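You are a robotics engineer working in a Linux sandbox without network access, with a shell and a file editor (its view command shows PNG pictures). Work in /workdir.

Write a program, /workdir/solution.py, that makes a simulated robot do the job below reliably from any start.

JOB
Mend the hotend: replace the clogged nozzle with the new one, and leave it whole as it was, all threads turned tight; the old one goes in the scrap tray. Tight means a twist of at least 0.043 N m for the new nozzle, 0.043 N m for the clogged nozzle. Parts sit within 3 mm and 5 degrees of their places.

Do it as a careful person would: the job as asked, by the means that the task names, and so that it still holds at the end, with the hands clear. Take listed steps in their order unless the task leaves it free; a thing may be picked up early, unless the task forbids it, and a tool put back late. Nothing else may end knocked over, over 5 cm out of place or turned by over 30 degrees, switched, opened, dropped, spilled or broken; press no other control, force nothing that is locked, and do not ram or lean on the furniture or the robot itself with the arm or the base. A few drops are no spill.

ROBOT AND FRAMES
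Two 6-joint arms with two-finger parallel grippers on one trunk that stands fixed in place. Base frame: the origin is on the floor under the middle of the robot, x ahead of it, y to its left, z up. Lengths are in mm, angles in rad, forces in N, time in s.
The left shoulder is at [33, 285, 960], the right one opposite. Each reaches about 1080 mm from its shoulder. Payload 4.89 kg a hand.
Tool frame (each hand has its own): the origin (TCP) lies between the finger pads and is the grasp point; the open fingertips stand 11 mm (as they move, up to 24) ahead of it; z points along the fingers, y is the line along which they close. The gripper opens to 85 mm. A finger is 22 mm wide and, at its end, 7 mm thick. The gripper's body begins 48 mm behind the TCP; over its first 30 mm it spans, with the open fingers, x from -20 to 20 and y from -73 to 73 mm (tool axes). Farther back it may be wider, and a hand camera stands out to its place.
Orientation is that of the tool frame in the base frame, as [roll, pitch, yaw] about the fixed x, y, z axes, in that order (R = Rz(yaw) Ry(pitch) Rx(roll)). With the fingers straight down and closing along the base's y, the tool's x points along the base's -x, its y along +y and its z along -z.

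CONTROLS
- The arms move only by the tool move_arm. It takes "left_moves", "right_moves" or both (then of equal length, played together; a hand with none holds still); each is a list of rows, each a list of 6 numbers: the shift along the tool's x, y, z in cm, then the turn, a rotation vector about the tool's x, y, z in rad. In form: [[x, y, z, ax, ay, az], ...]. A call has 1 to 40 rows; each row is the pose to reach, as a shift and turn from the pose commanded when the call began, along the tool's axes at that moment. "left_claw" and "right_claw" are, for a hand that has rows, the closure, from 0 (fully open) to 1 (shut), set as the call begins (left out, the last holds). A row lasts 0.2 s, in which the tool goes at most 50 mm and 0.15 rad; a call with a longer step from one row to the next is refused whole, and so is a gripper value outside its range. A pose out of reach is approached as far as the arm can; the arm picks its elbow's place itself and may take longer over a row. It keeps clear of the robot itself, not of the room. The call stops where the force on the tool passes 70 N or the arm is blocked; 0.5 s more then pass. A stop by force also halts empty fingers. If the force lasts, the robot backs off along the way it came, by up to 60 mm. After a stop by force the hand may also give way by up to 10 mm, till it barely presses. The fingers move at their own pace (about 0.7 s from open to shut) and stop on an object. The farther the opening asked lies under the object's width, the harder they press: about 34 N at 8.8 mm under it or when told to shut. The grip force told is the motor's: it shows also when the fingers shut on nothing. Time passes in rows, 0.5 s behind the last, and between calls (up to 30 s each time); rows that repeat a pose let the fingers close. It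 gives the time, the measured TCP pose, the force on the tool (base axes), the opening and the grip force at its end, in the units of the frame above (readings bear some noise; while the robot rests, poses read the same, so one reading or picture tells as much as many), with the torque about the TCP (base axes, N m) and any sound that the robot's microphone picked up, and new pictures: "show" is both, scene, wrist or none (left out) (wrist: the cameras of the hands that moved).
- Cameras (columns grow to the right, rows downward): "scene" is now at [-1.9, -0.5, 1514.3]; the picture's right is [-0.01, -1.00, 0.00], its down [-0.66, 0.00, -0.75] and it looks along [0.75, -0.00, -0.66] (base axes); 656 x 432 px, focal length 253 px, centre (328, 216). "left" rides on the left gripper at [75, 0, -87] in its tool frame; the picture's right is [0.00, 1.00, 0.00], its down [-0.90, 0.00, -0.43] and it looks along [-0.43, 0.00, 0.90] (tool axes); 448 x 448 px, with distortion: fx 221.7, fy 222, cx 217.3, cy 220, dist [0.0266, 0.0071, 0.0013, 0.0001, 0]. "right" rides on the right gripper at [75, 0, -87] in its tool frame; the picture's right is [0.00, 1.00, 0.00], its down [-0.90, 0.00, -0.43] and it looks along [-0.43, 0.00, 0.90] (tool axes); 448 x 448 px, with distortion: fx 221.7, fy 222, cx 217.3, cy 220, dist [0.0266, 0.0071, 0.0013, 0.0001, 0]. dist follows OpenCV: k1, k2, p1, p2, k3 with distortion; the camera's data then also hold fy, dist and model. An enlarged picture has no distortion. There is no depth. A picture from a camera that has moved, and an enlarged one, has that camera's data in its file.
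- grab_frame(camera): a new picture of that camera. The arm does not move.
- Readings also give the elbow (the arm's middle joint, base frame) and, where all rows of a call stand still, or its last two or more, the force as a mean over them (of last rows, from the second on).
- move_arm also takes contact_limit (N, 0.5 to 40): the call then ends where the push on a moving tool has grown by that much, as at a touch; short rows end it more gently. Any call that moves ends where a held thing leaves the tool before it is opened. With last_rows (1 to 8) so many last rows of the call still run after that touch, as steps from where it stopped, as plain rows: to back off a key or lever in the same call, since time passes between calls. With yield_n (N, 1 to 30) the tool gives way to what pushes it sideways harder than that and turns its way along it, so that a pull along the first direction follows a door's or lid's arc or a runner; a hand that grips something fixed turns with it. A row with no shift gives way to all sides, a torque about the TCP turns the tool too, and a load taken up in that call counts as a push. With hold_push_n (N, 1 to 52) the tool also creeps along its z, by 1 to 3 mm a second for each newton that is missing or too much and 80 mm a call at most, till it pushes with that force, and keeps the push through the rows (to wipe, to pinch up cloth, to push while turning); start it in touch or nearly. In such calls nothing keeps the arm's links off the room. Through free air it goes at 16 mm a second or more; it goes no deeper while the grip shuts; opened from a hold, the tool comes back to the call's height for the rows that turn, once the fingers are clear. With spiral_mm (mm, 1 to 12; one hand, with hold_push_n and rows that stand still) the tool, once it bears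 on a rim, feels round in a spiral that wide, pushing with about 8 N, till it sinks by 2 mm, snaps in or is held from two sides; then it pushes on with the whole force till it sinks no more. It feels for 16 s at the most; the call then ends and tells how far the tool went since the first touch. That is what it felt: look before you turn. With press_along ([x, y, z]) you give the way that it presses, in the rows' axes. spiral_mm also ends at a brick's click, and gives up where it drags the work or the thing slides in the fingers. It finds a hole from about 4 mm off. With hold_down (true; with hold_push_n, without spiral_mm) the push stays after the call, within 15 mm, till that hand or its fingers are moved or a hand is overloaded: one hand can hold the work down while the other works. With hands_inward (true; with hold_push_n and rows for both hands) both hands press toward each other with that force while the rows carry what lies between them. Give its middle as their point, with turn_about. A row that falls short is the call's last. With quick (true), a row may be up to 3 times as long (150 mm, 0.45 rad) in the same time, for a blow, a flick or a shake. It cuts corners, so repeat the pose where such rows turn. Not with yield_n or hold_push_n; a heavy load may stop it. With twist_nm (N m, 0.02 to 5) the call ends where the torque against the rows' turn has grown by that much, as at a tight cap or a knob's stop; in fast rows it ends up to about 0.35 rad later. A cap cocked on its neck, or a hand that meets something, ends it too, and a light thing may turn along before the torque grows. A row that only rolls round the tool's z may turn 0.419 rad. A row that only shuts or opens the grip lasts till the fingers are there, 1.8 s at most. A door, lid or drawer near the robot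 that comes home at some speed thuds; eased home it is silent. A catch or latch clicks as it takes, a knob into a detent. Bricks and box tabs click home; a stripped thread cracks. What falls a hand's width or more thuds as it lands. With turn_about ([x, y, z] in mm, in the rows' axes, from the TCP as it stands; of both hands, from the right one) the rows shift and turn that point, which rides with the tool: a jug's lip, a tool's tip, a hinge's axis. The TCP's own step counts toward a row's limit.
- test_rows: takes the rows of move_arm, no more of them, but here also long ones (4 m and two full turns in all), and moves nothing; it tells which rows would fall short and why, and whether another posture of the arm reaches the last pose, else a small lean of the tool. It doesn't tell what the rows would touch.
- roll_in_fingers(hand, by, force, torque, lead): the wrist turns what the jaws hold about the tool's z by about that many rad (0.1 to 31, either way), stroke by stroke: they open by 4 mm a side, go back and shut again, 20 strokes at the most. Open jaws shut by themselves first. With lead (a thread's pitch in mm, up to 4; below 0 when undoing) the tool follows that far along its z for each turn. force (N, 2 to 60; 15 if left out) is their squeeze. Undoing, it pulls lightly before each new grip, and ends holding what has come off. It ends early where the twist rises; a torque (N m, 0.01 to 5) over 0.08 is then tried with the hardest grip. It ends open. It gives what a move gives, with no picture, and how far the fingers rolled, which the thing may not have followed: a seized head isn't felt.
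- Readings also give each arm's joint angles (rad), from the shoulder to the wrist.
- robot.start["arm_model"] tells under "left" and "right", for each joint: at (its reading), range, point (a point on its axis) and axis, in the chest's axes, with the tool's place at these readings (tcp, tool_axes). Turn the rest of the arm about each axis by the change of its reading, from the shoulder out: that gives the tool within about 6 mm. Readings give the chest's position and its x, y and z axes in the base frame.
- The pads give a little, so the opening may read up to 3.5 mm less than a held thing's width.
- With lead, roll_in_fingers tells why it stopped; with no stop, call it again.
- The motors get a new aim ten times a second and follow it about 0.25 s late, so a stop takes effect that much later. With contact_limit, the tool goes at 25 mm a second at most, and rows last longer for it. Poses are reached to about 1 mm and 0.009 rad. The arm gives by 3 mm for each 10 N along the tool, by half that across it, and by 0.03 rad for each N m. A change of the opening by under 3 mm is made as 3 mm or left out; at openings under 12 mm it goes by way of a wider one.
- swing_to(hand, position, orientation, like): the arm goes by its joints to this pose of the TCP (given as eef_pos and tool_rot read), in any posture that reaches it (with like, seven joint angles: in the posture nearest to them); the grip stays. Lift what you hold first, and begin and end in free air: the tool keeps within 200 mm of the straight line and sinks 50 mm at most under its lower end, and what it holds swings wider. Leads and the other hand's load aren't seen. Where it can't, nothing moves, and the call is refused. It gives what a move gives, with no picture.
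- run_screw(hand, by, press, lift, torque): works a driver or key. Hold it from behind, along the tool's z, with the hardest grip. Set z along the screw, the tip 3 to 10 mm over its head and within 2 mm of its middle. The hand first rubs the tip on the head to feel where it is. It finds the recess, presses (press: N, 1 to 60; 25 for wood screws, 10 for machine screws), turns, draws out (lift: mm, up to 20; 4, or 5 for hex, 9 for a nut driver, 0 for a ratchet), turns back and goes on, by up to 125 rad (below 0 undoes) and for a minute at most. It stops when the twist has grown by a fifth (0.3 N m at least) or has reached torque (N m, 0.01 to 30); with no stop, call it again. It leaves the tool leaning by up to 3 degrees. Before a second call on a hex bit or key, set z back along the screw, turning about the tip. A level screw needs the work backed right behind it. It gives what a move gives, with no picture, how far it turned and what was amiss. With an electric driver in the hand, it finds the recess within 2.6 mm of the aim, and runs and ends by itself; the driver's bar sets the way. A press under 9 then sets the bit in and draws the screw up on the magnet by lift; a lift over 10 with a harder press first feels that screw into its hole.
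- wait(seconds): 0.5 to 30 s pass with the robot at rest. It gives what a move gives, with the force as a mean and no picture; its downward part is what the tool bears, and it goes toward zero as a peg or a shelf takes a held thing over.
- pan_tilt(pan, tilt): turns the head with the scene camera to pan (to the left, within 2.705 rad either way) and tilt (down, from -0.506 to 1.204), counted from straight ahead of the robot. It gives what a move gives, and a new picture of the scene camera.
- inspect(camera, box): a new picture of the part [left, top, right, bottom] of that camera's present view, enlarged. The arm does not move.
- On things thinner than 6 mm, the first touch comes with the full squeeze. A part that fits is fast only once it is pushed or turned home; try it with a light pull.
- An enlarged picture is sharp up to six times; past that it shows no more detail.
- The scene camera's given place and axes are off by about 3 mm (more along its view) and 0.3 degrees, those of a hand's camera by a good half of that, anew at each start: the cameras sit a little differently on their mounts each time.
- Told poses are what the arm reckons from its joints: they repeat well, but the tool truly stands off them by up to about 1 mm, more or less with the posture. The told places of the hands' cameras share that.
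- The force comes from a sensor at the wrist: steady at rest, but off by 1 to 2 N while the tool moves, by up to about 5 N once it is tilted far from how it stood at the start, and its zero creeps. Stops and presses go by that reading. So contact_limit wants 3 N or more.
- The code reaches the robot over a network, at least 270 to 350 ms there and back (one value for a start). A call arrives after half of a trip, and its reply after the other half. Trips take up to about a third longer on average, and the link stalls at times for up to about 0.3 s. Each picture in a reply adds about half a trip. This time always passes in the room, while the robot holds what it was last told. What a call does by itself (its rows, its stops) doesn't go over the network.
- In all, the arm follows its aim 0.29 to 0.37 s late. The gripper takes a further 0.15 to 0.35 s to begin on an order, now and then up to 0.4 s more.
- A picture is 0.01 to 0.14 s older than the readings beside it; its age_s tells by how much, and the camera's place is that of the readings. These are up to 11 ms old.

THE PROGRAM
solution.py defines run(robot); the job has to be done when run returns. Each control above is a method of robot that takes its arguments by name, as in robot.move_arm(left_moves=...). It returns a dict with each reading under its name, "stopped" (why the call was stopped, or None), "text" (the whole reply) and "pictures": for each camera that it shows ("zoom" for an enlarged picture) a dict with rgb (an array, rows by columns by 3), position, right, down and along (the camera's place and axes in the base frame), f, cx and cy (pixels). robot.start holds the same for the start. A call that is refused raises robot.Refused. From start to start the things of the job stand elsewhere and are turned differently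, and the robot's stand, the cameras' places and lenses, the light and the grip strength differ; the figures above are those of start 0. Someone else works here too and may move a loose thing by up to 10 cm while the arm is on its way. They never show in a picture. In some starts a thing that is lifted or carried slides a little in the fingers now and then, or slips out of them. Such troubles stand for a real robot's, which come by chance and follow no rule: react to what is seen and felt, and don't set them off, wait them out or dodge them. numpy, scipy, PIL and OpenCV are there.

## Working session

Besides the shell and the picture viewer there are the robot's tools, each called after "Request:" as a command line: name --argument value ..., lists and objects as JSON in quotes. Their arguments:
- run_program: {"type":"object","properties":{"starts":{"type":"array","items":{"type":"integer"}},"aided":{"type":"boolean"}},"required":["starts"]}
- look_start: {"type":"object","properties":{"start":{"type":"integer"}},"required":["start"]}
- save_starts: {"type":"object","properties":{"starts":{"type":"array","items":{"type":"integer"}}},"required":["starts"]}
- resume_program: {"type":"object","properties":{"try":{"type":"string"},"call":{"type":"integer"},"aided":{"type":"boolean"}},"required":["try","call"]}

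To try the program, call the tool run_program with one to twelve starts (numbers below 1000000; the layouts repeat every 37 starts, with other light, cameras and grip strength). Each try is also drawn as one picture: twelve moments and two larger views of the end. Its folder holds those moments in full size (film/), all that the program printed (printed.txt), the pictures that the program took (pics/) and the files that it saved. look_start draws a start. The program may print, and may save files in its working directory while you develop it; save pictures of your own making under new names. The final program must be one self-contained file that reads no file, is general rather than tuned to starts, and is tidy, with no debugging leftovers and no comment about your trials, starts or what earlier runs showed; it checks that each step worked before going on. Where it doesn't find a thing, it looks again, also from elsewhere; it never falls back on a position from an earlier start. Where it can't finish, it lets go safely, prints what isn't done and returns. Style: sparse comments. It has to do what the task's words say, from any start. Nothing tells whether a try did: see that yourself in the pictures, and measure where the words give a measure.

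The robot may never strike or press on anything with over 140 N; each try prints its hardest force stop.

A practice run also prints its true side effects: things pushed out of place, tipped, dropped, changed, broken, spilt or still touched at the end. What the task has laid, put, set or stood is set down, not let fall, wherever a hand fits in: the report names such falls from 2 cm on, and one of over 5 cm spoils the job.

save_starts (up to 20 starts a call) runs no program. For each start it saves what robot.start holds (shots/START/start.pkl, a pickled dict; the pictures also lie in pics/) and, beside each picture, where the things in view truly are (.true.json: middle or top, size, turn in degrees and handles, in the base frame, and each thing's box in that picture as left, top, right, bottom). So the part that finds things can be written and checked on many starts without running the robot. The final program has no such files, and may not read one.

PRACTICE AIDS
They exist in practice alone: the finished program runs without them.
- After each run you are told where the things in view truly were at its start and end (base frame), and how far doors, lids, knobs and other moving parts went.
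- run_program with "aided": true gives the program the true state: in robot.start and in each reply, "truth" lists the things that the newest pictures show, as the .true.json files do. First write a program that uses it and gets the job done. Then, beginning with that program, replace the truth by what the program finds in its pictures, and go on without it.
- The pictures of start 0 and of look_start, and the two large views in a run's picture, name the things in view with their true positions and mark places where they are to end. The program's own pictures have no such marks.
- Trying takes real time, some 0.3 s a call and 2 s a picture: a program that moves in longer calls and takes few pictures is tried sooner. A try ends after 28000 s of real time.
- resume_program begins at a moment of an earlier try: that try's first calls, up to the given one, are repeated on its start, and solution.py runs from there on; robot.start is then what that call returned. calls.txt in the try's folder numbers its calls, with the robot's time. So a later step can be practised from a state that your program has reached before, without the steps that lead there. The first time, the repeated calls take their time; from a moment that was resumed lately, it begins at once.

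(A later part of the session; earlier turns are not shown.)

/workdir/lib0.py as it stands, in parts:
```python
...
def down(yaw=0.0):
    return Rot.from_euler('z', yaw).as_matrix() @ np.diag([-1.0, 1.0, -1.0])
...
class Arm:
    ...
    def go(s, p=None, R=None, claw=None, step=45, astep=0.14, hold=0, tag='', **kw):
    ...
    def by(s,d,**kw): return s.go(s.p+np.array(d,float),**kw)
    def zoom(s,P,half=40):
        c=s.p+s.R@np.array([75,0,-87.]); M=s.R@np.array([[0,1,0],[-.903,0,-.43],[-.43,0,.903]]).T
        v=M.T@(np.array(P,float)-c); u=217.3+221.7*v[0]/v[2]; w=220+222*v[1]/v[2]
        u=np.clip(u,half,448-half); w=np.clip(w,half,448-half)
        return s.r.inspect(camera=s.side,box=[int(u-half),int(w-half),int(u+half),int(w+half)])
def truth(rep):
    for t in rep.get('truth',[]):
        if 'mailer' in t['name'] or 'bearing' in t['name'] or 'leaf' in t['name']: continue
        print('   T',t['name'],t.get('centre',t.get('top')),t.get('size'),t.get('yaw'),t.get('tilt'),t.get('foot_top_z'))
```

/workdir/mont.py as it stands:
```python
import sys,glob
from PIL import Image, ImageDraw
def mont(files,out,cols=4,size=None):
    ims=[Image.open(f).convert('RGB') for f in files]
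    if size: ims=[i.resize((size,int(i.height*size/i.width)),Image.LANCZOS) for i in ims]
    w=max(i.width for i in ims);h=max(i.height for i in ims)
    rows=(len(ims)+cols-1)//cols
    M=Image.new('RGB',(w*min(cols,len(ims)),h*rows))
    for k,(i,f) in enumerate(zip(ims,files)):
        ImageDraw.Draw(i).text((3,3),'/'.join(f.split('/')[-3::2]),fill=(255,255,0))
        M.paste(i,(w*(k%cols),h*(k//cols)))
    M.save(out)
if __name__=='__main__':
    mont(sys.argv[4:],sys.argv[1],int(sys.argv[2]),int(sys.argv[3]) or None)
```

Request:
resume_program --try "runs/007_start0" --call 69 --aided true

```text
start 0: the program ran to its end; ended at 317 s after 34 calls; force stops 0; side effects: none; picture: runs/009_start0/film.png
truly, at the start (base frame, mm): new nozzle middle [859.0, 36.0, 746.0], turned 73.0 degrees; silicone sock middle [823.0, -52.0, 811.0], turned -90.0 degrees; scrap top [943.0, -156.0, 744.0], turned -92.0 degrees; brown mailer left front ear middle [704.0, -474.0, 741.0], turned to -0.0 degrees (shut 90.0, open 0.0); bearing pack middle [783.0, -302.0, 748.0], turned -6.0 degrees; brown mailer left inner wall middle [784.0, -400.0, 741.0], turned to 0.0 degrees (shut 90.0, open 0.0); brown mailer left wall top middle [784.0, -432.0, 741.0], turned to 0.0 degrees (shut 90.0, open 0.0); brown mailer left outer wall middle [784.0, -464.0, 741.0], turned to -0.0 degrees (shut 90.0, open 0.0); brown mailer front wall middle [703.0, -582.0, 741.0], turned to 0.0 degrees (shut 90.0, open 0.0)
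truly, at the end (base frame, mm): new nozzle middle [693.0, -25.0, 747.0], turned -91.0 degrees; silicone sock middle [760.0, -150.0, 750.0], turned -90.0 degrees; clogged nozzle middle [946.0, -155.0, 751.0], turned -91.0 degrees; scrap top [943.0, -156.0, 744.0], turned -92.0 degrees; scrap tray middle [943.0, -156.0, 751.0], turned -92.0 degrees; bearing pack middle [783.0, -302.0, 748.0], turned -6.0 degrees; leaflet middle [1168.0, -121.0, 873.0], turned -79.0 degrees; brown mailer left inner wall middle [784.0, -400.0, 741.0], turned to 0.0 degrees (shut 90.0, open 0.0); brown mailer left wall top middle [784.0, -432.0, 741.0], turned to 0.0 degrees (shut 90.0, open 0.0); brown mailer left outer wall middle [784.0, -464.0, 741.0], turned to -0.0 degrees (shut 90.0, open 0.0); brown mailer left back ear middle [864.0, -474.0, 741.0], turned to 0.0 degrees (shut 90.0, open 0.0)
truly, parts that move: brown mailer left front ear turns from 90 (shut) to 0 (open) degrees: -0 at the start, -0 to -0 on the way, -0 at the end; brown mailer left inner wall turns from 90 (shut) to 0 (open) degrees: 0 at the start, 0 to 0 on the way, 0 at the end; brown mailer left wall top turns from 90 (shut) to 0 (open) degrees: 0 at the start, 0 to 0 on the way, 0 at the end; brown mailer left outer wall turns from 90 (shut) to 0 (open) degrees: -0 at the start, -0 to -0 on the way, -0 at the end; brown mailer front wall turns from 90 (shut) to 0 (open) degrees: 0 at the start, 0 to 0 on the way, 0 at the end; brown mailer left back ear turns from 90 (shut) to 0 (open) degrees: 0 at the start, 0 to 0 on the way, 0 at the end
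] [13.0, 13.0, 38.0] -91.0 90 [737.0, 756.0]
   T silicone sock [760.0, -150.0, 750.0] [27.0, 23.0, 21.0] -90.0 0 [740.0, 761.0]
   T clogged nozzle [946.0, -155.0, 751.0] [13.0, 13.0, 38.0] -91.0 90 [741.0, 760.0]
   T scrap [943.0, -156.0, 744.0] [104.0, 79.0] -92.0 None None
   T scrap tray [943.0, -156.0, 751.0] [110.0, 85.0, 22.0] -92.0 0 [740.0, 762.0]
 t 307.6 [739.5 -67.  833. ] [-3.14  0.79  3.14] F [0.1 1.4 0.3] T [-0.11  0.15 -0.2 ] open 0.0 27.2 None []
   T new nozzle [693.0, -25.0, 747.0] [13.0, 13.0, 38.0] -91.0 90 [737.0, 756.0]
   T silicone sock [760.0, -150.0, 750.0] [27.0, 23.0, 21.0] -90.0 0 [740.0, 761.0]
   T clogged nozzle [946.0, -155.0, 751.0] [13.0, 13.0, 38.0] -91.0 90 [741.0, 760.0]
   T scrap [943.0, -156.0, 744.0] [104.0, 79.0] -92.0 None None
   T scrap tray [943.0, -156.0, 751.0] [110.0, 85.0, 22.0] -92.0 0 [740.0, 762.0]
 t 310.4 [739.5 -67.  833. ] [-3.14  0.79  3.14] F [-0.1  1.7  0.4] T [-0.14  0.15 -0.22] open 20.8 0.1 None []
   T new nozzle [693.0, -25.0, 747.0] [13.0, 13.0, 38.0] -91.0 90 [737.0, 756.0]
   T silicone sock [760.0, -150.0, 750.0] [27.0, 23.0, 21.0] -90.0 0 [740.0, 761.0]
   T clogged nozzle [946.0, -155.0, 751.0] [13.0, 13.0, 38.0] -91.0 90 [741.0, 760.0]
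   T scrap [943.0, -156.0, 744.0] [104.0, 79.0] -92.0 None None
   T scrap tray [943.0, -156.0, 751.0] [110.0, 85.0, 22.0] -92.0 0 [740.0, 762.0]
 t 312.1 [711.6 -67.1 861.3] [-3.14  0.79  3.14] F [0.4 1.7 0.2] T [-0.16  0.19 -0.25] open 20.8 0.0 None []
   T new nozzle [693.0, -25.0, 747.0] [13.0, 13.0, 38.0] -91.0 90 [737.0, 756.0]
   T silicone sock [760.0, -150.0, 750.0] [27.0, 23.0, 21.0] -90.0 0 [740.0, 761.0]
   T clogged nozzle [946.0, -155.0, 751.0] [13.0, 13.0, 38.0] -91.0 90 [741.0, 760.0]
   T scrap [943.0, -156.0, 744.0] [104.0, 79.0] -92.0 None None
   T scrap tray [943.0, -156.0, 751.0] [110.0, 85.0, 22.0] -92.0 0 [740.0, 762.0]
 t 314.9 [822.6 -51.9 879.8] [ 3.14 -0.   -3.14] F [ 0.   0.1 -0.1] T [-0.04 -0.01  0.  ] open 20.8 0.0 None []
 t 316.2 [822.9 -51.7 842.3] [-3.14 -0.   -3.14] F [ 0.1 -0.4  0. ] T [0.05 0.01 0.01] open 20.8 0.0 None []
   T new nozzle [693.0, -25.0, 747.0] [13.0, 13.0, 38.0] -91.0 90 [737.0, 756.0]
   T silicone sock [760.0, -150.0, 750.0] [27.0, 23.0, 21.0] -90.0 0 [740.0, 761.0]
   T clogged nozzle [946.0, -155.0, 751.0] [13.0, 13.0, 38.0] -91.0 90 [741.0, 760.0]
   T scrap [943.0, -156.0, 744.0] [104.0, 79.0] -92.0 None None
   T scrap tray [943.0, -156.0, 751.0] [110.0, 85.0, 22.0] -92.0 0 [740.0, 762.0]
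```

```bash
cd /workdir; grep -v '   T s\?c\|   T sil' runs/009_start0/printed.txt | cut -c1-150 | head -34;  python3 mont.py /tmp/m.png 4 360 $(ls runs/009_start0/pics/*.png | grep -v scene| tail -12 | head -8)
```

```text
 t 258.2 [856.8  28.7 815.8] [-3.14  0.    1.28] F [ 0.6  0.  -0.2] T [-0.02  0.1   0.  ] open 29.6 0.1 None []
 t 259.8 [856.4  28.7 765.2] [ 3.14 -0.01  1.28] F [ 0.5 -0.4  0.2] T [0.04 0.07 0.  ] open 29.6 0.1 None []
 t 262.2 [856.5  28.7 765.2] [ 3.14 -0.01  1.28] F [0.7 0.1 0.5] T [-0.02  0.1   0.01] open 12.8 33.7 None []
 t 264.0 [856.6  28.7 884.7] [-3.14 -0.01  1.28] F [ 1.  -0.5 -0.5] T [0.05 0.14 0.  ] open 12.8 33.4 None []
 t 268.0 [700.1 -19.7 860.5] [-3.14  0.    3.14] F [ 1.   0.1 -0.7] T [-0.01  0.16 -0.01] open 12.8 34.2 None []
 t 269.4 [700.2 -19.9 775. ] [-3.14  0.    3.14] F [ 0.9  0.  -0.2] T [-0.01  0.14  0.  ] open 12.8 33.7 None []
 t 272.7 [700.3 -19.8 765.3] [-3.14  0.    3.14] F [ 0.9 -0.3  0.9] T [0.01 0.12 0.01] open 12.8 33.9 stopped in row 12 (left hand): the force on the 
 t 274.9 [700.3 -19.8 765.3] [-3.14  0.    3.14] F [ 0.7 -0.4  0.1] T [0.04 0.09 0.  ] open 25.2 0.2 None []
 t 276.4 [699.8 -19.8 825.4] [-3.14  0.    3.14] F [ 0.8  0.  -0.7] T [ 0.    0.11 -0.01] open 25.2 0.2 None []
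   T new nozzle [693.0, -25.0, 747.0] [13.0, 13.0, 38.0] -91.0 90 [737.0, 756.0]
 t 278.8 [699.3 200.9 899.3] [-3.14  0.    3.14] F [ 0.6 -0.6 -0.3] T [ 0.08  0.06 -0.01] open 85.3 0.1 None []
[[-0.   -1.    0.  ]
 [-0.54  0.   -0.84]
 [ 0.84 -0.   -0.54]]
 t 281.1 [709.4 -55.1 914.1] [ 3.14 -0.68 -3.14] F [ 0.7 -1.1 -1. ] T [ 0.13  0.12 -0.07] open 25.6 0.0 None ['right hand out of reach, approached as 
 t 282.6 [707.7 -45.8 874. ] [ 3.14 -0.71  3.14] F [ 0.2 -1.4 -1.4] T [ 0.16  0.1  -0.09] open 25.6 0.0 None ['right hand out of reach, approached as 
   T new nozzle [693.0, -25.0, 747.0] [13.0, 13.0, 38.0] -91.0 90 [737.0, 756.0]
 t 284.5 [707.  -40.2 838.9] [ 3.14 -0.73  3.14] F [ 0.4 -2.1 -0.8] T [ 0.22  0.06 -0.16] open 25.6 0.2 None ['right hand out of reach, approached as 
touch t 287.0 [706.8 -40.4 831. ] [ 3.14 -0.73  3.14] F [ 0.5 -2.2 -1.3] T [ 0.24  0.12 -0.17] open 25.6 0.1 None []
 t 288.2 [706.7 -40.2 831.7] [ 3.14 -0.73  3.14] F [ 0.5 -2.  -1.8] T [ 0.22  0.16 -0.15] open 25.6 0.1 None []
 t 290.4 [706.7 -40.2 831.7] [ 3.14 -0.73  3.14] F [ 0.4 -2.  -1.8] T [ 0.21  0.15 -0.15] open 0.0 27.1 None []
end in tool [-32.69  14.84  85.27]
   T new nozzle [693.0, -25.0, 747.0] [13.0, 13.0, 38.0] -91.0 90 [737.0, 756.0]
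 t 292.2 [705.7 -40.  853.5] [ 3.14 -0.73  3.14] F [ 0.2 -2.  -1.8] T [ 0.22  0.15 -0.17] open 0.0 27.5 None ['right hand out of reach, approached as 
 t 295.6 [679.5 -67.4 897.5] [-3.14  0.79 -3.14] F [0.  1.4 0. ] T [-0.13  0.09 -0.21] open 0.0 27.2 None []
 t 297.3 [739.5 -66.8 852.8] [-3.14  0.79 -3.14] F [-0.1  1.2  0.3] T [-0.11  0.13 -0.18] open 0.0 27.2 None []
   T new nozzle [693.0, -25.0, 747.0] [13.0, 13.0, 38.0] -91.0 90 [737.0, 756.0]
 t 301.4 [823.2  59.9 829.5] [ 3.13 -0.99 -1.56] F [-0.2  0.6  1. ] T [-0.01 -0.11  0.03] open 85.3 0.0 None []
   T new nozzle [693.0, -25.0, 747.0] [13.0, 13.0, 38.0] -91.0 90 [737.0, 756.0]
 t 307.6 [739.5 -67.  833. ] [-3.14  0.79  3.14] F [0.1 1.4 0.3] T [-0.11  0.15 -0.2 ] open 0.0 27.2 None []
   T new nozzle [693.0, -25.0, 747.0] [13.0, 13.0, 38.0] -91.0 90 [737.0, 756.0]
 t 310.4 [739.5 -67.  833. ] [-3.14  0.79  3.14] F [-0.1  1.7  0.4] T [-0.14  0.15 -0.22] open 20.8 0.1 None []
   T new nozzle [693.0, -25.0, 747.0] [13.0, 13.0, 38.0] -91.0 90 [737.0, 756.0]
 t 312.1 [711.6 -67.1 861.3] [-3.14  0.79  3.14] F [0.4 1.7 0.2] T [-0.16  0.19 -0.25] open 20.8 0.0 None []
```

View /tmp/m.png

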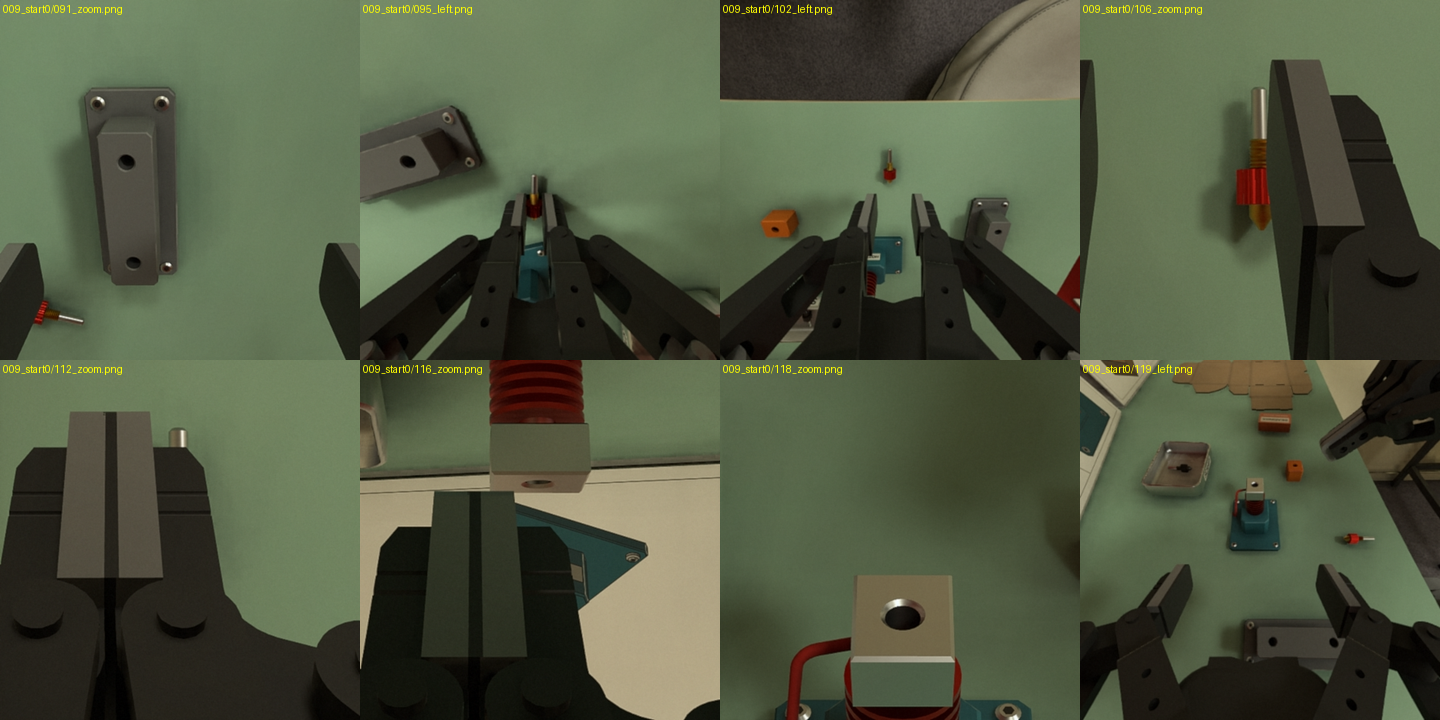

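```bash
cd /workdir; cat > kin.py <<'E'
import numpy as np
from scipy.spatial.transform import Rotation as Rot
UP=np.array([0,0,1.0])
def unit(v):
    v=np.asarray(v,float); return v/np.linalg.norm(v)
def turn(axis,a): return Rot.from_rotvec(unit(axis)*a).as_matrix()
class Linkage:
    def __init__(self, start, side):
        model = start['arm_model'][side]
        pt = np.array(model['point'], float)
        n = unit(model['axis'][1])
        flat = lambda v: np.linalg.norm(v - n * (v @ n))
        self.s = 1.0 if side == 'left' else -1.0
        self.base = pt[0] + np.array(start['chest position'], float)
        self.upper, self.fore = flat(pt[3] - pt[1]), flat(pt[4] - pt[3])
        self.offset = (pt[6] - pt[0]) @ n
        z = np.array(model['tool_axes'])[2]
        tcp = np.array(model['tcp'])
        self.hand = (tcp - pt[5]) @ z
        self.wrist = np.linalg.norm(tcp - z * self.hand - pt[5])
        self.limits = np.delete(np.array(model['range'], float), 2, axis=0)
    def joints(self, p, R):
        z = R[:, 2]
        w = p - self.hand * z - self.base
        dist = np.hypot(w[0], w[1])
        if dist < 250: return None
        head = np.arctan2(w[1], w[0]) - np.arcsin(self.offset / dist)
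        out = np.array([np.cos(head), np.sin(head), 0]); n = np.array([-out[1], out[0], 0])
        if abs(z @ n) > 0.95: return None
        a = unit(np.cross(z, n))
        e = w - self.wrist * a
        r, h = e @ out, e[2]
        c = (r * r + h * h - self.upper ** 2 - self.fore ** 2) / (2 * self.upper * self.fore)
        if abs(c) > 1: return None
        elbow = np.arccos(c)
        lift = np.arctan2(r, h) - np.arctan2(self.fore * np.sin(elbow), self.upper + self.fore * c)
        pitch = lift + elbow + np.arctan2(a[2], a @ out)
        roll = np.arctan2(np.cross(-a, R[:, 0]) @ (-self.s * z), -a @ R[:, 0])
        return np.array([-self.s * head, lift, elbow, pitch, np.pi / 2 + self.s * np.arcsin(z @ n), roll])
    def pose(self,q):
        head=-self.s*q[0]
        out = np.array([np.cos(head), np.sin(head), 0]); n = np.array([-out[1], out[0], 0])
        way=lambda t: out*np.sin(t)+UP*np.cos(t)
        a=way(q[1]+q[2]-q[3]+np.pi/2)
        d=self.s*(q[4]-np.pi/2)
        z=np.cross(n,a)*np.cos(d)+n*np.sin(d)
        x=turn(-self.s*z,q[5])@-a
        p=self.base+self.upper*way(q[1])+self.fore*way(q[1]+q[2])+self.offset*n+self.wrist*a+self.hand*z
        return p,np.column_stack([x,np.cross(z,x),z])
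if __name__=='__main__':
    import pickle
    np.set_printoptions(precision=3,suppress=True)
    for s in (0,1,5):
        d=pickle.load(open(f'shots/{s}/start.pkl','rb'))
        for side in ('left','right'):
            K=Linkage(d,side); print(vars(K) if s==0 else '')
            p=np.array(d[side+'_eef_pos']);R=Rot.from_euler('xyz',d[side+'_tool_rot']).as_matrix()
            q=K.joints(p,R); print(q-np.delete(d[side+'_joint angles'],2), K.pose(q)[0]-p, abs(K.pose(q)[1]-R).max())
            c=d['pictures'][side]; print('  cam',R.T@(c['position']-p),R.T@c['along'],R.T@c['right'],c['f'],c['fy'],c['cx'],c['cy'],c['dist'],c['rgb'].shape)
        print(d['pictures']['scene']['f'],d['pictures']['scene']['rgb'].shape)
    K=Linkage(pickle.load(open(f'shots/0/start.pkl','rb')),'left')
    print(K.joints(np.array([721.9, -40.9, 911.6]),Rot.from_euler('xyz',[-3.131, 1.201, -3.136]).as_matrix()),'[0.599, 0.916, 1.567, 3.616, 2.119, 0.243]')
E
python3 kin.py; python3 - <<'E'
import pickle,numpy as np
from scipy.spatial.transform import Rotation as Rot
np.set_printoptions(precision=2,suppress=True)
A=[]
for s in range(37):
    d=pickle.load(open(f'/workdir/shots/{s}/start.pkl','rb'))
    for side in ('left','right'):
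        p=np.array(d[side+'_eef_pos']);R=Rot.from_euler('xyz',d[side+'_tool_rot']).as_matrix();c=d['pictures'][side]
        A.append(np.r_[R.T@(c['position']-p),R.T@c['along']*57.3,R.T@c['right']*57.3,c['f'],c['cx'],c['cy'],d['pictures']['scene']['f']])
A=np.array(A);print(A.min(0));print(A.max(0))
E
```

```text
{'s': 1.0, 'base': array([ 60.1, 420.2, 960.1]), 'upper': np.float64(425.0108273368633), 'fore': np.float64(392.04554309287454), 'offset': np.float64(-134.07369669082598), 'hand': np.float64(242.03737999999998), 'wrist': np.float64(100.0142522861103), 'limits': array([[-2.967,  2.967],
       [-1.658,  1.955],
       [ 0.035,  2.862],
       [-1.152,  4.765],
       [-2.967,  2.967],
       [-3.054,  3.054]])}
[ 0.001 -0.     0.     0.001  0.     0.002] [0. 0. 0.] 1.543744609496378e-16
  cam [ 74.4    -0.517 -88.1  ] [-0.429 -0.001  0.903] [0.001 1.    0.002] 221.7 222.0 217.3 220.0 [0.027 0.007 0.001 0.    0.   ] (448, 448, 3)
{'s': -1.0, 'base': array([  60.1, -419.8,  960.1]), 'upper': np.float64(424.9534043634596), 'fore': np.float64(392.032573295442), 'offset': np.float64(133.95868281340205), 'hand': np.float64(241.98874), 'wrist': np.float64(100.0425453713739), 'limits': array([[-2.967,  2.967],
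       [-1.658,  1.955],
       [ 0.035,  2.862],
       [-1.152,  4.765],
       [-2.967,  2.967],
       [-3.054,  3.054]])}
[-0.001  0.001 -0.001 -0.    -0.001 -0.002] [ 0.  0. -0.] 1.1102230246251565e-16
  cam [ 75.3    -0.217 -87.9  ] [-0.43  -0.     0.903] [0.001 1.    0.001] 221.7 222.0 217.3 220.0 [0.027 0.007 0.001 0.    0.   ] (448, 448, 3)
253.0 (432, 656, 3)

[ 0.    -0.     0.001  0.001 -0.001  0.001] [ 0. -0.  0.] 1.1102230246251565e-16
  cam [ 74.1    -0.008 -88.4  ] [-0.43   0.     0.903] [0.002 1.    0.001] 221.7 222.0 217.3 220.0 [0.027 0.007 0.001 0.    0.   ] (448, 448, 3)

[-0.    -0.001  0.001 -0.001 -0.001 -0.001] [0. 0. 0.] 1.1102230246251565e-16
  cam [ 74.9    -0.134 -88.1  ] [-0.431 -0.001  0.902] [0.001 1.    0.001] 221.7 222.0 217.3 220.0 [0.027 0.007 0.001 0.    0.   ] (448, 448, 3)
278.3 (432, 656, 3)

[ 0.001  0.001 -0.001 -0.     0.     0.001] [0. 0. 0.] 8.476566659180748e-17
  cam [ 75.199   1.497 -87.999] [-0.432 -0.     0.902] [0. 1. 0.] 221.7 222.0 217.3 220.0 [0.027 0.007 0.001 0.    0.   ] (448, 448, 3)

[ 0.     0.001 -0.001 -0.001 -0.001  0.001] [0. 0. 0.] 1.4525069456052018e-16
  cam [ 74.8     0.178 -88.4  ] [-0.433  0.     0.902] [0.001 1.    0.   ] 221.7 222.0 217.3 220.0 [0.027 0.007 0.001 0.    0.   ] (448, 448, 3)
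331.1 (432, 656, 3)
[0.599 0.917 1.567 3.617 2.119 0.243] [0.599, 0.916, 1.567, 3.616, 2.119, 0.243]
[ 73.6   -1.41 -88.5  -24.81  -0.13  51.65  -0.13  57.3   -0.1  221.7
 217.3  220.   244.6 ]
[ 76.48   1.72 -87.9  -24.51   0.14  51.79   0.17  57.3    0.14 221.7
 217.3  220.   341.1 ]
```

```bash
cd /workdir; cat lib0.py kin.py | sed '/^if __name__/,$d' > solution.py; cat >> solution.py <<'E'
import pickle
def run(robot):
    L=Arm(robot,'left'); A=Arm(robot,'right'); K=Linkage(robot.start,'right')
    out=[]
    sc=robot.start['pictures']['scene']
    L.go([560,420,1000],down())
    P=np.array([520,-60,1060.]); v=unit(P-sc['position'])
    z=unit(np.cross(UP,v)); 
    for x,claws in ((-v,(0,0.7,1)),(np.cross(v,z),(0,1))):
        if x[2]<0: x=-x
        R=np.column_stack([x,np.cross(z,x),z]); print(K.joints(P+z*60,R))
        for c in claws:
            A.go(P+z*60,R,claw=c,hold=3)
            d=np.array([sc['right'],sc['down'],sc['along']])@(P-z*40-sc['position']); u=d[:2]/d[2]*sc['f']+[328,216]
            r=robot.inspect(camera='scene',box=[int(u[0]-66),int(u[1]-43),int(u[0]+66),int(u[1]+43)])
            out.append((A.p,A.R,A.open,r['pictures']['zoom']))
    pickle.dump(out,open('out.pkl','wb'))
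E
```

```text
(no output)
```

Request:
run_program --starts '[0]'

```text
start 0: the program ran to its end; ended at 18 s after 11 calls; force stops 0; side effects: none; picture: runs/010_start0/film.png
truly, at the start (base frame, mm): new nozzle middle [859.0, 36.0, 746.0], turned 73.0 degrees; silicone sock middle [823.0, -52.0, 811.0], turned -90.0 degrees; scrap top [943.0, -156.0, 744.0], turned -92.0 degrees; brown mailer left front ear middle [704.0, -474.0, 741.0], turned to -0.0 degrees (shut 90.0, open 0.0); bearing pack middle [783.0, -302.0, 748.0], turned -6.0 degrees; brown mailer left inner wall middle [784.0, -400.0, 741.0], turned to 0.0 degrees (shut 90.0, open 0.0); brown mailer left wall top middle [784.0, -432.0, 741.0], turned to 0.0 degrees (shut 90.0, open 0.0); brown mailer left outer wall middle [784.0, -464.0, 741.0], turned to -0.0 degrees (shut 90.0, open 0.0); brown mailer front wall middle [703.0, -582.0, 741.0], turned to 0.0 degrees (shut 90.0, open 0.0)
truly, at the end (base frame, mm): new nozzle middle [859.0, 36.0, 746.0], turned 73.0 degrees
truly, parts that move: brown mailer left front ear turns from 90 (shut) to 0 (open) degrees: -0 at the start, -0 to -0 on the way, -0 at the end; brown mailer left inner wall turns from 90 (shut) to 0 (open) degrees: 0 at the start, 0 to 0 on the way, 0 at the end; brown mailer left wall top turns from 90 (shut) to 0 (open) degrees: 0 at the start, 0 to 0 on the way, 0 at the end; brown mailer left outer wall turns from 90 (shut) to 0 (open) degrees: -0 at the start, -0 to -0 on the way, -0 at the end; brown mailer front wall turns from 90 (shut) to 0 (open) degrees: 0 at the start, 0 to 0 on the way, 0 at the end
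 t 2.1 [560.3 420.5 999.7] [-3.14  0.   -3.14] F [ 0.1 -0.2 -0.2] T [ 0.04 -0.01  0.01] open 85.3 0.1 None []
None
 t 6.8 [ 526.7   -0.3 1059.8] [ 1.57 -0.71  3.03] F [ 3.  -2.1 -1.2] T [0.17 0.14 0.4 ] open 85.3 0.1 None []
 t 9.2 [ 526.7   -0.3 1059.8] [ 1.57 -0.71  3.03] F [ 2.8 -2.  -1.4] T [0.19 0.14 0.38] open 25.2 0.0 None []
 t 11.6 [ 526.7   -0.3 1059.8] [ 1.57 -0.71  3.03] F [ 2.8 -1.8 -1. ] T [0.14 0.14 0.37] open 0.0 25.9 None []
None
 t 14.7 [ 527.4   -2.2 1060.6] [-1.9  -1.45  0.23] F [ 2.6 -1.1 -1.2] T [0.16 0.15 0.33] open 85.3 0.1 None ['right hand out of reach, approached as far as the arm can: row 8 (row 8: joint 6 at its end (1 is at the shoulder); short by 1.0 mm and 0.087 rad)']
 t 17.4 [ 527.1   -3.6 1060.1] [-1.82 -1.33  0.15] F [ 3.  -0.6 -1.1] T [0.15 0.16 0.38] open 0.0 24.7 None ['right hand out of reach, approached as far as the arm can: row 2 (row 2: joint 6 at its end (1 is at the shoulder); short by 2.0 mm and 0.14 rad)']
```

```bash
cd /workdir; python3 - <<'E'
import pickle,numpy as np,cv2
o=pickle.load(open('runs/010_start0/out.pkl','rb'))
ims=[]
for k,(p,R,op,c) in enumerate(o):
    if k==4: continue
    a,z=np.meshgrid(np.arange(-120,120,0.5),np.arange(-310,40,0.5))
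    ax=R[:,1] if k<3 else R[:,0]
    P=p+a[...,None]*ax+z[...,None]*R[:,2]
    d=(P-c['position'])@np.array([c['right'],c['down'],c['along']]).T
    im=cv2.remap(c['rgb'],(d[...,0]/d[...,2]*c['f']+c['cx']).astype('f4'),(d[...,1]/d[...,2]*c['f']+c['cy']).astype('f4'),cv2.INTER_CUBIC)
    im=(255*(im/255.)**0.55).astype('u1')
    for g in range(-100,120,20):
        x=(g+120)*2; im[:,x]=im[:,x]*0.6+np.array([0,100,100]); cv2.putText(im,str(g),(x-10,690),0,0.35,(255,255,0))
    for g in range(-300,40,20):
        y=(g+310)*2; im[y]=im[y]*0.6+np.array([0,100,100]); cv2.putText(im,str(g),(0,y),0,0.35,(255,255,0))
    ims.append(im)
cv2.imwrite('/tmp/m.png',np.hstack(ims)[...,::-1])
E
```

```text
(no output)
```

View /tmp/m.png

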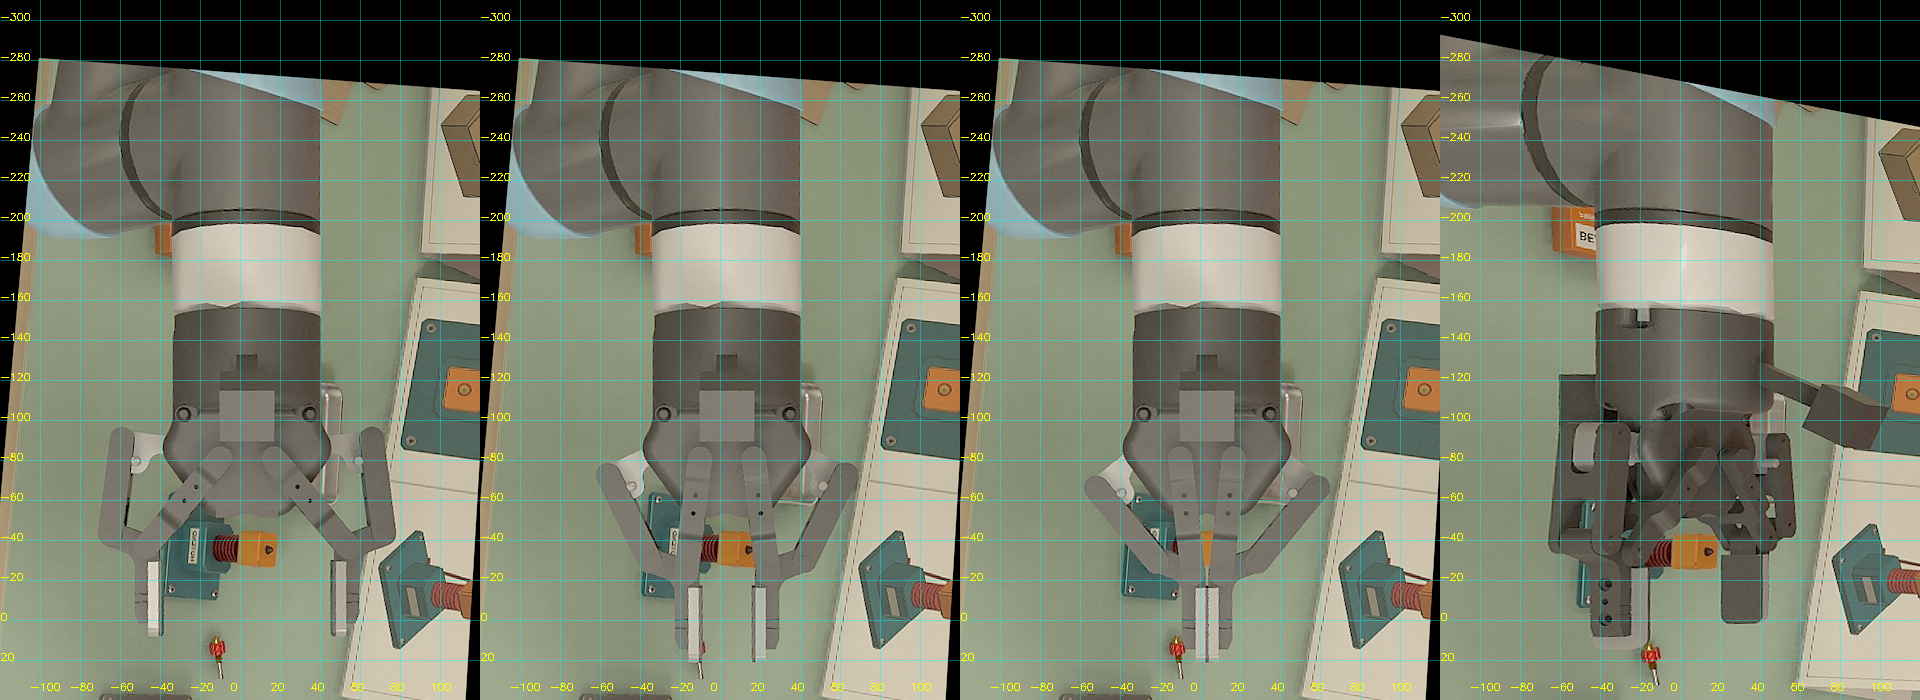

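```bash
cd /workdir
python3 - <<'E'
import pickle,numpy as np
from kin import *
np.set_printoptions(precision=2,suppress=True)
K=Linkage(pickle.load(open('shots/0/start.pkl','rb')),'right')
def R_(psi,tilt): return turn(UP,psi)@turn([0,1,0],-tilt)@np.diag([-1.,1,-1])
for P in ([690,-20,766],[690,-150,766]):
  for psi in range(-180,180,30):
    R=R_(np.radians(psi)+np.pi,-np.pi/4)
    print(P,psi,K.joints(np.array(P,float),R),K.joints(np.array(P,float)+[0,0,80],R) is not None)
E
cat lib0.py kin.py | sed '/^if __name__/,$d' > solution.py; cat >> solution.py <<'E'
def R_(psi,tilt): return turn(UP,psi)@turn([0,1,0],-tilt)@np.diag([-1.,1,-1])
def run(robot):
    L=Arm(robot,'left'); A=Arm(robot,'right')
    H=np.array([823,-52,810.])
    u=np.array([np.cos(1.274),np.sin(1.274),0]); c=np.array([859,36,746.5])-7.85*u
    R=down(1.274-np.pi)
    L.go(c+[0,0,70],R,claw=0.65)
    L.go(c+[0,0,18.7],R,hold=1)
    L.go(claw=1,hold=3)
    L.by([0,0,120])
    psi=np.radians(90); u=np.array([0,1.,0])
    L.go([680,-20,860],down(psi-np.pi))
    L.go([680,-20,775])
    L.by([0,0,-12],step=1,contact_limit=3)
    L.go(claw=0.78,hold=3)
    r=L.by([0,0,60],show='wrist'); truth(r)
    Rl=R_(np.radians(-70),1.0)
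    r=L.go([700,200,900],down(0),claw=0,show='wrist')
    a=np.pi/4
    Rp=R_(psi+np.pi,-a); Ri=R_(np.radians(20),a)
    r=A.go([680,-40,900],Rp,claw=0.7,show='wrist')
    T=[t for t in r['truth'] if t['name']=='new nozzle'][0]
    c=np.array(T['centre'])-7.85*u; c[2]=746.5
    tcp=c-10.2*u+[0,0,25.8-6.5]
    A.go(tcp+[0,0,30],Rp)
    r=A.zoom(c,45); truth(r)
    A.go(tcp+[0,0,5],Rp)
    A.by([0,0,-8],step=1,contact_limit=3,tag='touch')
    A.by([0,0,1])
    A.go(claw=1,hold=3)
    end=A.R.T@(c+26.85*u-A.p); end[1]=0; print('end in tool',end)
    r=A.zoom(c,45); truth(r)
    A.by([0,0,130])
    A.go([700,-100,900],down(-0.5))
    A.go(H+[-60,-20,50]-Ri@end,Ri)
    A.go(H+[0,0,6]-Ri@end,Ri,hold=1)
    r=A.zoom(H+[0,0,15],45); truth(r)
    L.go(H+[-35,95,20],Rl)
    r=L.zoom(H+[0,0,15],38); truth(r)
    A.go(H+[0,0,-14]-Ri@end,Ri,step=1,contact_limit=3)
    r=L.zoom(H+[0,0,15],38); truth(r)
    A.go(claw=0.75,hold=3)
    r=L.zoom(H+[0,0,15],38); truth(r)
    A.by(-40*Ri[:,2])
    r=L.zoom(H+[0,0,15],38); truth(r)
    A.go([823,-52,880],down())
    A.go([823,-52,842],down())
    r=L.zoom(H+[0,0,15],38); truth(r)
E
```

```text
[690, -20, 766] -180 [0.31 1.43 0.17 0.84 1.35 0.22] False
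[690, -20, 766] -150 None False
[690, -20, 766] -120 [ 0.5   1.48  0.08  0.85  1.94 -0.4 ] False
[690, -20, 766] -90 [ 0.58  1.15  0.8   1.46  2.2  -0.83] True
[690, -20, 766] -60 [ 0.61  0.99  1.26  2.16  2.35 -1.44] True
[690, -20, 766] -30 [ 0.59  0.94  1.56  2.91  2.26 -2.18] True
[690, -20, 766] 0 [ 0.49  0.92  1.74  3.38  1.91 -2.78] True
[690, -20, 766] 30 [0.34 0.89 1.84 3.51 1.44 3.01] True
[690, -20, 766] 60 [0.21 0.88 1.8  3.27 1.02 2.47] True
[690, -20, 766] 90 [0.15 0.86 1.64 2.64 0.8  1.78] True
[690, -20, 766] 120 [0.16 0.94 1.29 1.89 0.85 1.08] True
[690, -20, 766] 150 [0.22 1.13 0.82 1.32 1.07 0.58] True
[690, -150, 766] -180 [0.17 1.16 0.72 1.11 1.45 0.12] True
[690, -150, 766] -150 [ 0.27  1.2   0.65  1.08  1.75 -0.18] True
[690, -150, 766] -120 [ 0.37  1.1   0.88  1.32  2.03 -0.52] True
[690, -150, 766] -90 [ 0.44  0.96  1.24  1.8   2.27 -0.99] True
[690, -150, 766] -60 [ 0.46  0.87  1.59  2.52  2.35 -1.66] True
[690, -150, 766] -30 [ 0.41  0.86  1.82  3.22  2.18 -2.38] True
[690, -150, 766] 0 [ 0.28  0.85  1.97  3.59  1.77 -2.94] True
[690, -150, 766] 30 [0.1  0.83 2.03 3.6  1.28 2.83] True
[690, -150, 766] 60 [-0.02  0.8   1.96  3.2   0.9   2.23] True
[690, -150, 766] 90 [-0.06  0.78  1.75  2.47  0.79  1.49] True
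[690, -150, 766] 120 [-0.02  0.87  1.4   1.79  0.92  0.87] True
[690, -150, 766] 150 [0.06 1.02 1.02 1.35 1.17 0.44] True
```

Request:
resume_program --try "runs/007_start0" --call 69 --aided true

```text
start 0: the program ran to its end; ended at 321 s after 34 calls; force stops 0; side effects: none; picture: runs/011_start0/film.png
truly, at the start (base frame, mm): new nozzle middle [859.0, 36.0, 746.0], turned 73.0 degrees; silicone sock middle [823.0, -52.0, 811.0], turned -90.0 degrees; scrap top [943.0, -156.0, 744.0], turned -92.0 degrees; brown mailer left front ear middle [704.0, -474.0, 741.0], turned to -0.0 degrees (shut 90.0, open 0.0); bearing pack middle [783.0, -302.0, 748.0], turned -6.0 degrees; brown mailer left inner wall middle [784.0, -400.0, 741.0], turned to 0.0 degrees (shut 90.0, open 0.0); brown mailer left wall top middle [784.0, -432.0, 741.0], turned to 0.0 degrees (shut 90.0, open 0.0); brown mailer left outer wall middle [784.0, -464.0, 741.0], turned to -0.0 degrees (shut 90.0, open 0.0); brown mailer front wall middle [703.0, -582.0, 741.0], turned to 0.0 degrees (shut 90.0, open 0.0)
truly, at the end (base frame, mm): new nozzle middle [823.0, -52.0, 811.0], turned -171.0 degrees; silicone sock middle [760.0, -150.0, 750.0], turned -90.0 degrees; scrap top [943.0, -156.0, 744.0], turned -92.0 degrees; scrap tray middle [943.0, -156.0, 751.0], turned -92.0 degrees; leaflet middle [1168.0, -121.0, 873.0], turned -79.0 degrees; brown mailer left back ear middle [864.0, -474.0, 741.0], turned to 0.0 degrees (shut 90.0, open 0.0)
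truly, parts that move: brown mailer left front ear turns from 90 (shut) to 0 (open) degrees: -0 at the start, -0 to -0 on the way, -0 at the end; brown mailer left inner wall turns from 90 (shut) to 0 (open) degrees: 0 at the start, 0 to 0 on the way, 0 at the end; brown mailer left wall top turns from 90 (shut) to 0 (open) degrees: 0 at the start, 0 to 0 on the way, 0 at the end; brown mailer left outer wall turns from 90 (shut) to 0 (open) degrees: -0 at the start, -0 to -0 on the way, -0 at the end; brown mailer front wall turns from 90 (shut) to 0 (open) degrees: 0 at the start, 0 to 0 on the way, 0 at the end; brown mailer left back ear turns from 90 (shut) to 0 (open) degrees: 0 at the start, 0 to 0 on the way, 0 at the end; brown mailer left lid wing turns from 90 (shut) to 0 (open) degrees: 0 at the start, 0 to 0 on the way, 0 at the end; brown mailer back wall turns from 90 (shut) to 0 (open) degrees: -0 at the start, -0 to -0 on the way, -0 at the end
.0, 835.0] [13.0, 13.0, 38.0] -170.0 0 [816.0, 854.0]
   T silicone sock [760.0, -150.0, 750.0] [27.0, 23.0, 21.0] -90.0 0 [740.0, 761.0]
   T scrap [943.0, -156.0, 744.0] [104.0, 79.0] -92.0 None None
   T scrap tray [943.0, -156.0, 751.0] [110.0, 85.0, 22.0] -92.0 0 [740.0, 762.0]
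 t 305.4 [787.7  43.1 829.7] [3.14 0.99 1.92] F [0.5 0.  1.2] T [ 0.04  0.03 -0.04] open 85.3 0.0 None []
   T new nozzle [824.0, -51.0, 835.0] [13.0, 13.0, 38.0] -170.0 0 [816.0, 853.0]
   T silicone sock [760.0, -150.0, 750.0] [27.0, 23.0, 21.0] -90.0 0 [740.0, 761.0]
   T scrap [943.0, -156.0, 744.0] [104.0, 79.0] -92.0 None None
   T scrap tray [943.0, -156.0, 751.0] [110.0, 85.0, 22.0] -92.0 0 [740.0, 762.0]
 t 311.1 [805.6 -58.4 834.6] [-3.14  0.78 -2.79] F [0.  0.6 2.8] T [-0.12  0.22 -0.13] open 12.8 33.7 None []
   T new nozzle [824.0, -52.0, 816.0] [13.0, 13.0, 38.0] -170.0 0 [797.0, 835.0]
   T silicone sock [760.0, -150.0, 750.0] [27.0, 23.0, 21.0] -90.0 0 [740.0, 761.0]
   T scrap [943.0, -156.0, 744.0] [104.0, 79.0] -92.0 None None
   T scrap tray [943.0, -156.0, 751.0] [110.0, 85.0, 22.0] -92.0 0 [740.0, 762.0]
 t 314.0 [805.6 -58.3 833.6] [-3.14  0.78 -2.79] F [0.6 1.7 0.3] T [-0.18  0.21 -0.18] open 21.6 0.0 None []
   T new nozzle [823.0, -52.0, 811.0] [13.0, 13.0, 38.0] -171.0 0 [792.0, 830.0]
   T silicone sock [760.0, -150.0, 750.0] [27.0, 23.0, 21.0] -90.0 0 [740.0, 761.0]
   T scrap [943.0, -156.0, 744.0] [104.0, 79.0] -92.0 None None
   T scrap tray [943.0, -156.0, 751.0] [110.0, 85.0, 22.0] -92.0 0 [740.0, 762.0]
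 t 315.8 [779.3 -68.8 861.5] [-3.14  0.78 -2.79] F [ 0.7  1.2 -0.2] T [-0.12  0.18 -0.15] open 21.6 0.1 None []
   T new nozzle [823.0, -52.0, 811.0] [13.0, 13.0, 38.0] -171.0 0 [792.0, 830.0]
   T silicone sock [760.0, -150.0, 750.0] [27.0, 23.0, 21.0] -90.0 0 [740.0, 761.0]
   T scrap [943.0, -156.0, 744.0] [104.0, 79.0] -92.0 None None
   T scrap tray [943.0, -156.0, 751.0] [110.0, 85.0, 22.0] -92.0 0 [740.0, 762.0]
 t 318.8 [822.7 -51.3 880.2] [ 3.14  0.   -3.14] F [-0.3 -0.1 -0.4] T [ 0.01 -0.06  0.01] open 21.6 0.1 None []
 t 320.0 [823.2 -52.3 842.1] [ 3.14 -0.   -3.14] F [-0.1  0.4 -0.4] T [-0.05 -0.01  0.  ] open 21.6 0.1 None []
   T new nozzle [823.0, -52.0, 811.0] [13.0, 13.0, 38.0] -171.0 0 [792.0, 830.0]
   T silicone sock [760.0, -150.0, 750.0] [27.0, 23.0, 21.0] -90.0 0 [740.0, 761.0]
   T scrap [943.0, -156.0, 744.0] [104.0, 79.0] -92.0 None None
   T scrap tray [943.0, -156.0, 751.0] [110.0, 85.0, 22.0] -92.0 0 [740.0, 762.0]
```

```bash
cd /workdir; grep -v '   T s\?c\|   T sil' runs/011_start0/printed.txt | cut -c1-150 | sed -n '9,28p';  python3 mont.py /tmp/m.png 4 400 $(ls runs/011_start0/pics/*zoom.png | tail -8); tail -1 runs/011_start0/calls.txt
```

```text
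 t 274.9 [680.6 -20.2 825.1] [ 3.14 -0.    1.57] F [ 1.  -0.3 -0.8] T [ 0.02  0.14 -0.03] open 18.5 0.1 None []
   T new nozzle [682.0, -13.0, 746.0] [13.0, 13.0, 38.0] 0.0 90 [739.0, 754.0]
 t 278.5 [698.7 200.8 899. ] [-3.14  0.   -3.14] F [ 0.9 -0.6 -0.3] T [ 0.08  0.12 -0.02] open 85.3 0.0 None []
 t 282.3 [680.1 -40.1 900.1] [ 3.14 -0.78  1.57] F [ 1.8 -0.4 -0.6] T [0.09 0.23 0.18] open 25.6 0.1 None []
 t 284.0 [681.5 -30.6 796.1] [-3.14 -0.79  1.57] F [ 0.9 -0.7 -0.1] T [0.05 0.14 0.11] open 25.6 0.0 None []
   T new nozzle [682.0, -13.0, 746.0] [13.0, 13.0, 38.0] 0.0 90 [739.0, 754.0]
 t 285.8 [682.4 -31.7 771.1] [-3.14 -0.79  1.57] F [ 2.4 -0.9 -0.3] T [0.08 0.29 0.25] open 25.6 0.1 None []
touch t 288.4 [682.3 -31.3 764.4] [-3.14 -0.79  1.57] F [ 1.5 -0.1  0.1] T [0.05 0.2  0.17] open 25.6 0.0 stopped in row 8 (right hand): the force on 
 t 289.6 [682.4 -31.4 765.5] [-3.14 -0.78  1.57] F [ 1.5 -0.7 -0.8] T [0.13 0.21 0.16] open 25.6 0.0 None []
 t 292.0 [682.4 -31.3 765.5] [-3.14 -0.78  1.57] F [ 1.8 -0.7 -0.8] T [0.12 0.23 0.17] open 12.8 33.7 None []
end in tool [13.03  0.   39.78]
   T new nozzle [682.0, -13.0, 746.0] [13.0, 13.0, 38.0] 1.0 90 [739.0, 754.0]
 t 294.2 [681.4 -31.6 895.5] [-3.14 -0.79  1.57] F [ 1.9 -0.7 -1.6] T [0.18 0.25 0.17] open 12.8 34.7 None []
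 t 297.2 [ 701.  -100.   900.1] [-3.14 -0.    2.64] F [ 0.4  0.5 -0.9] T [-0.08  0.07  0.  ] open 12.8 33.4 None []
 t 300.0 [744.5 -79.4 897.1] [-3.14  0.79 -2.79] F [0.1 1.4 0.1] T [-0.15  0.15 -0.18] open 12.8 33.6 None []
 t 301.6 [804.7 -57.8 853.4] [-3.14  0.78 -2.79] F [0.4 1.  0.3] T [-0.12  0.19 -0.13] open 12.8 34.1 None []
   T new nozzle [824.0, -51.0, 835.0] [13.0, 13.0, 38.0] -170.0 0 [816.0, 854.0]
 t 305.4 [787.7  43.1 829.7] [3.14 0.99 1.92] F [0.5 0.  1.2] T [ 0.04  0.03 -0.04] open 85.3 0.0 None []
   T new nozzle [824.0, -51.0, 835.0] [13.0, 13.0, 38.0] -170.0 0 [816.0, 853.0]
 t 311.1 [805.6 -58.4 834.6] [-3.14  0.78 -2.79] F [0.  0.6 2.8] T [-0.12  0.22 -0.13] open 12.8 33.7 None []
103 320.3 s inspect
```

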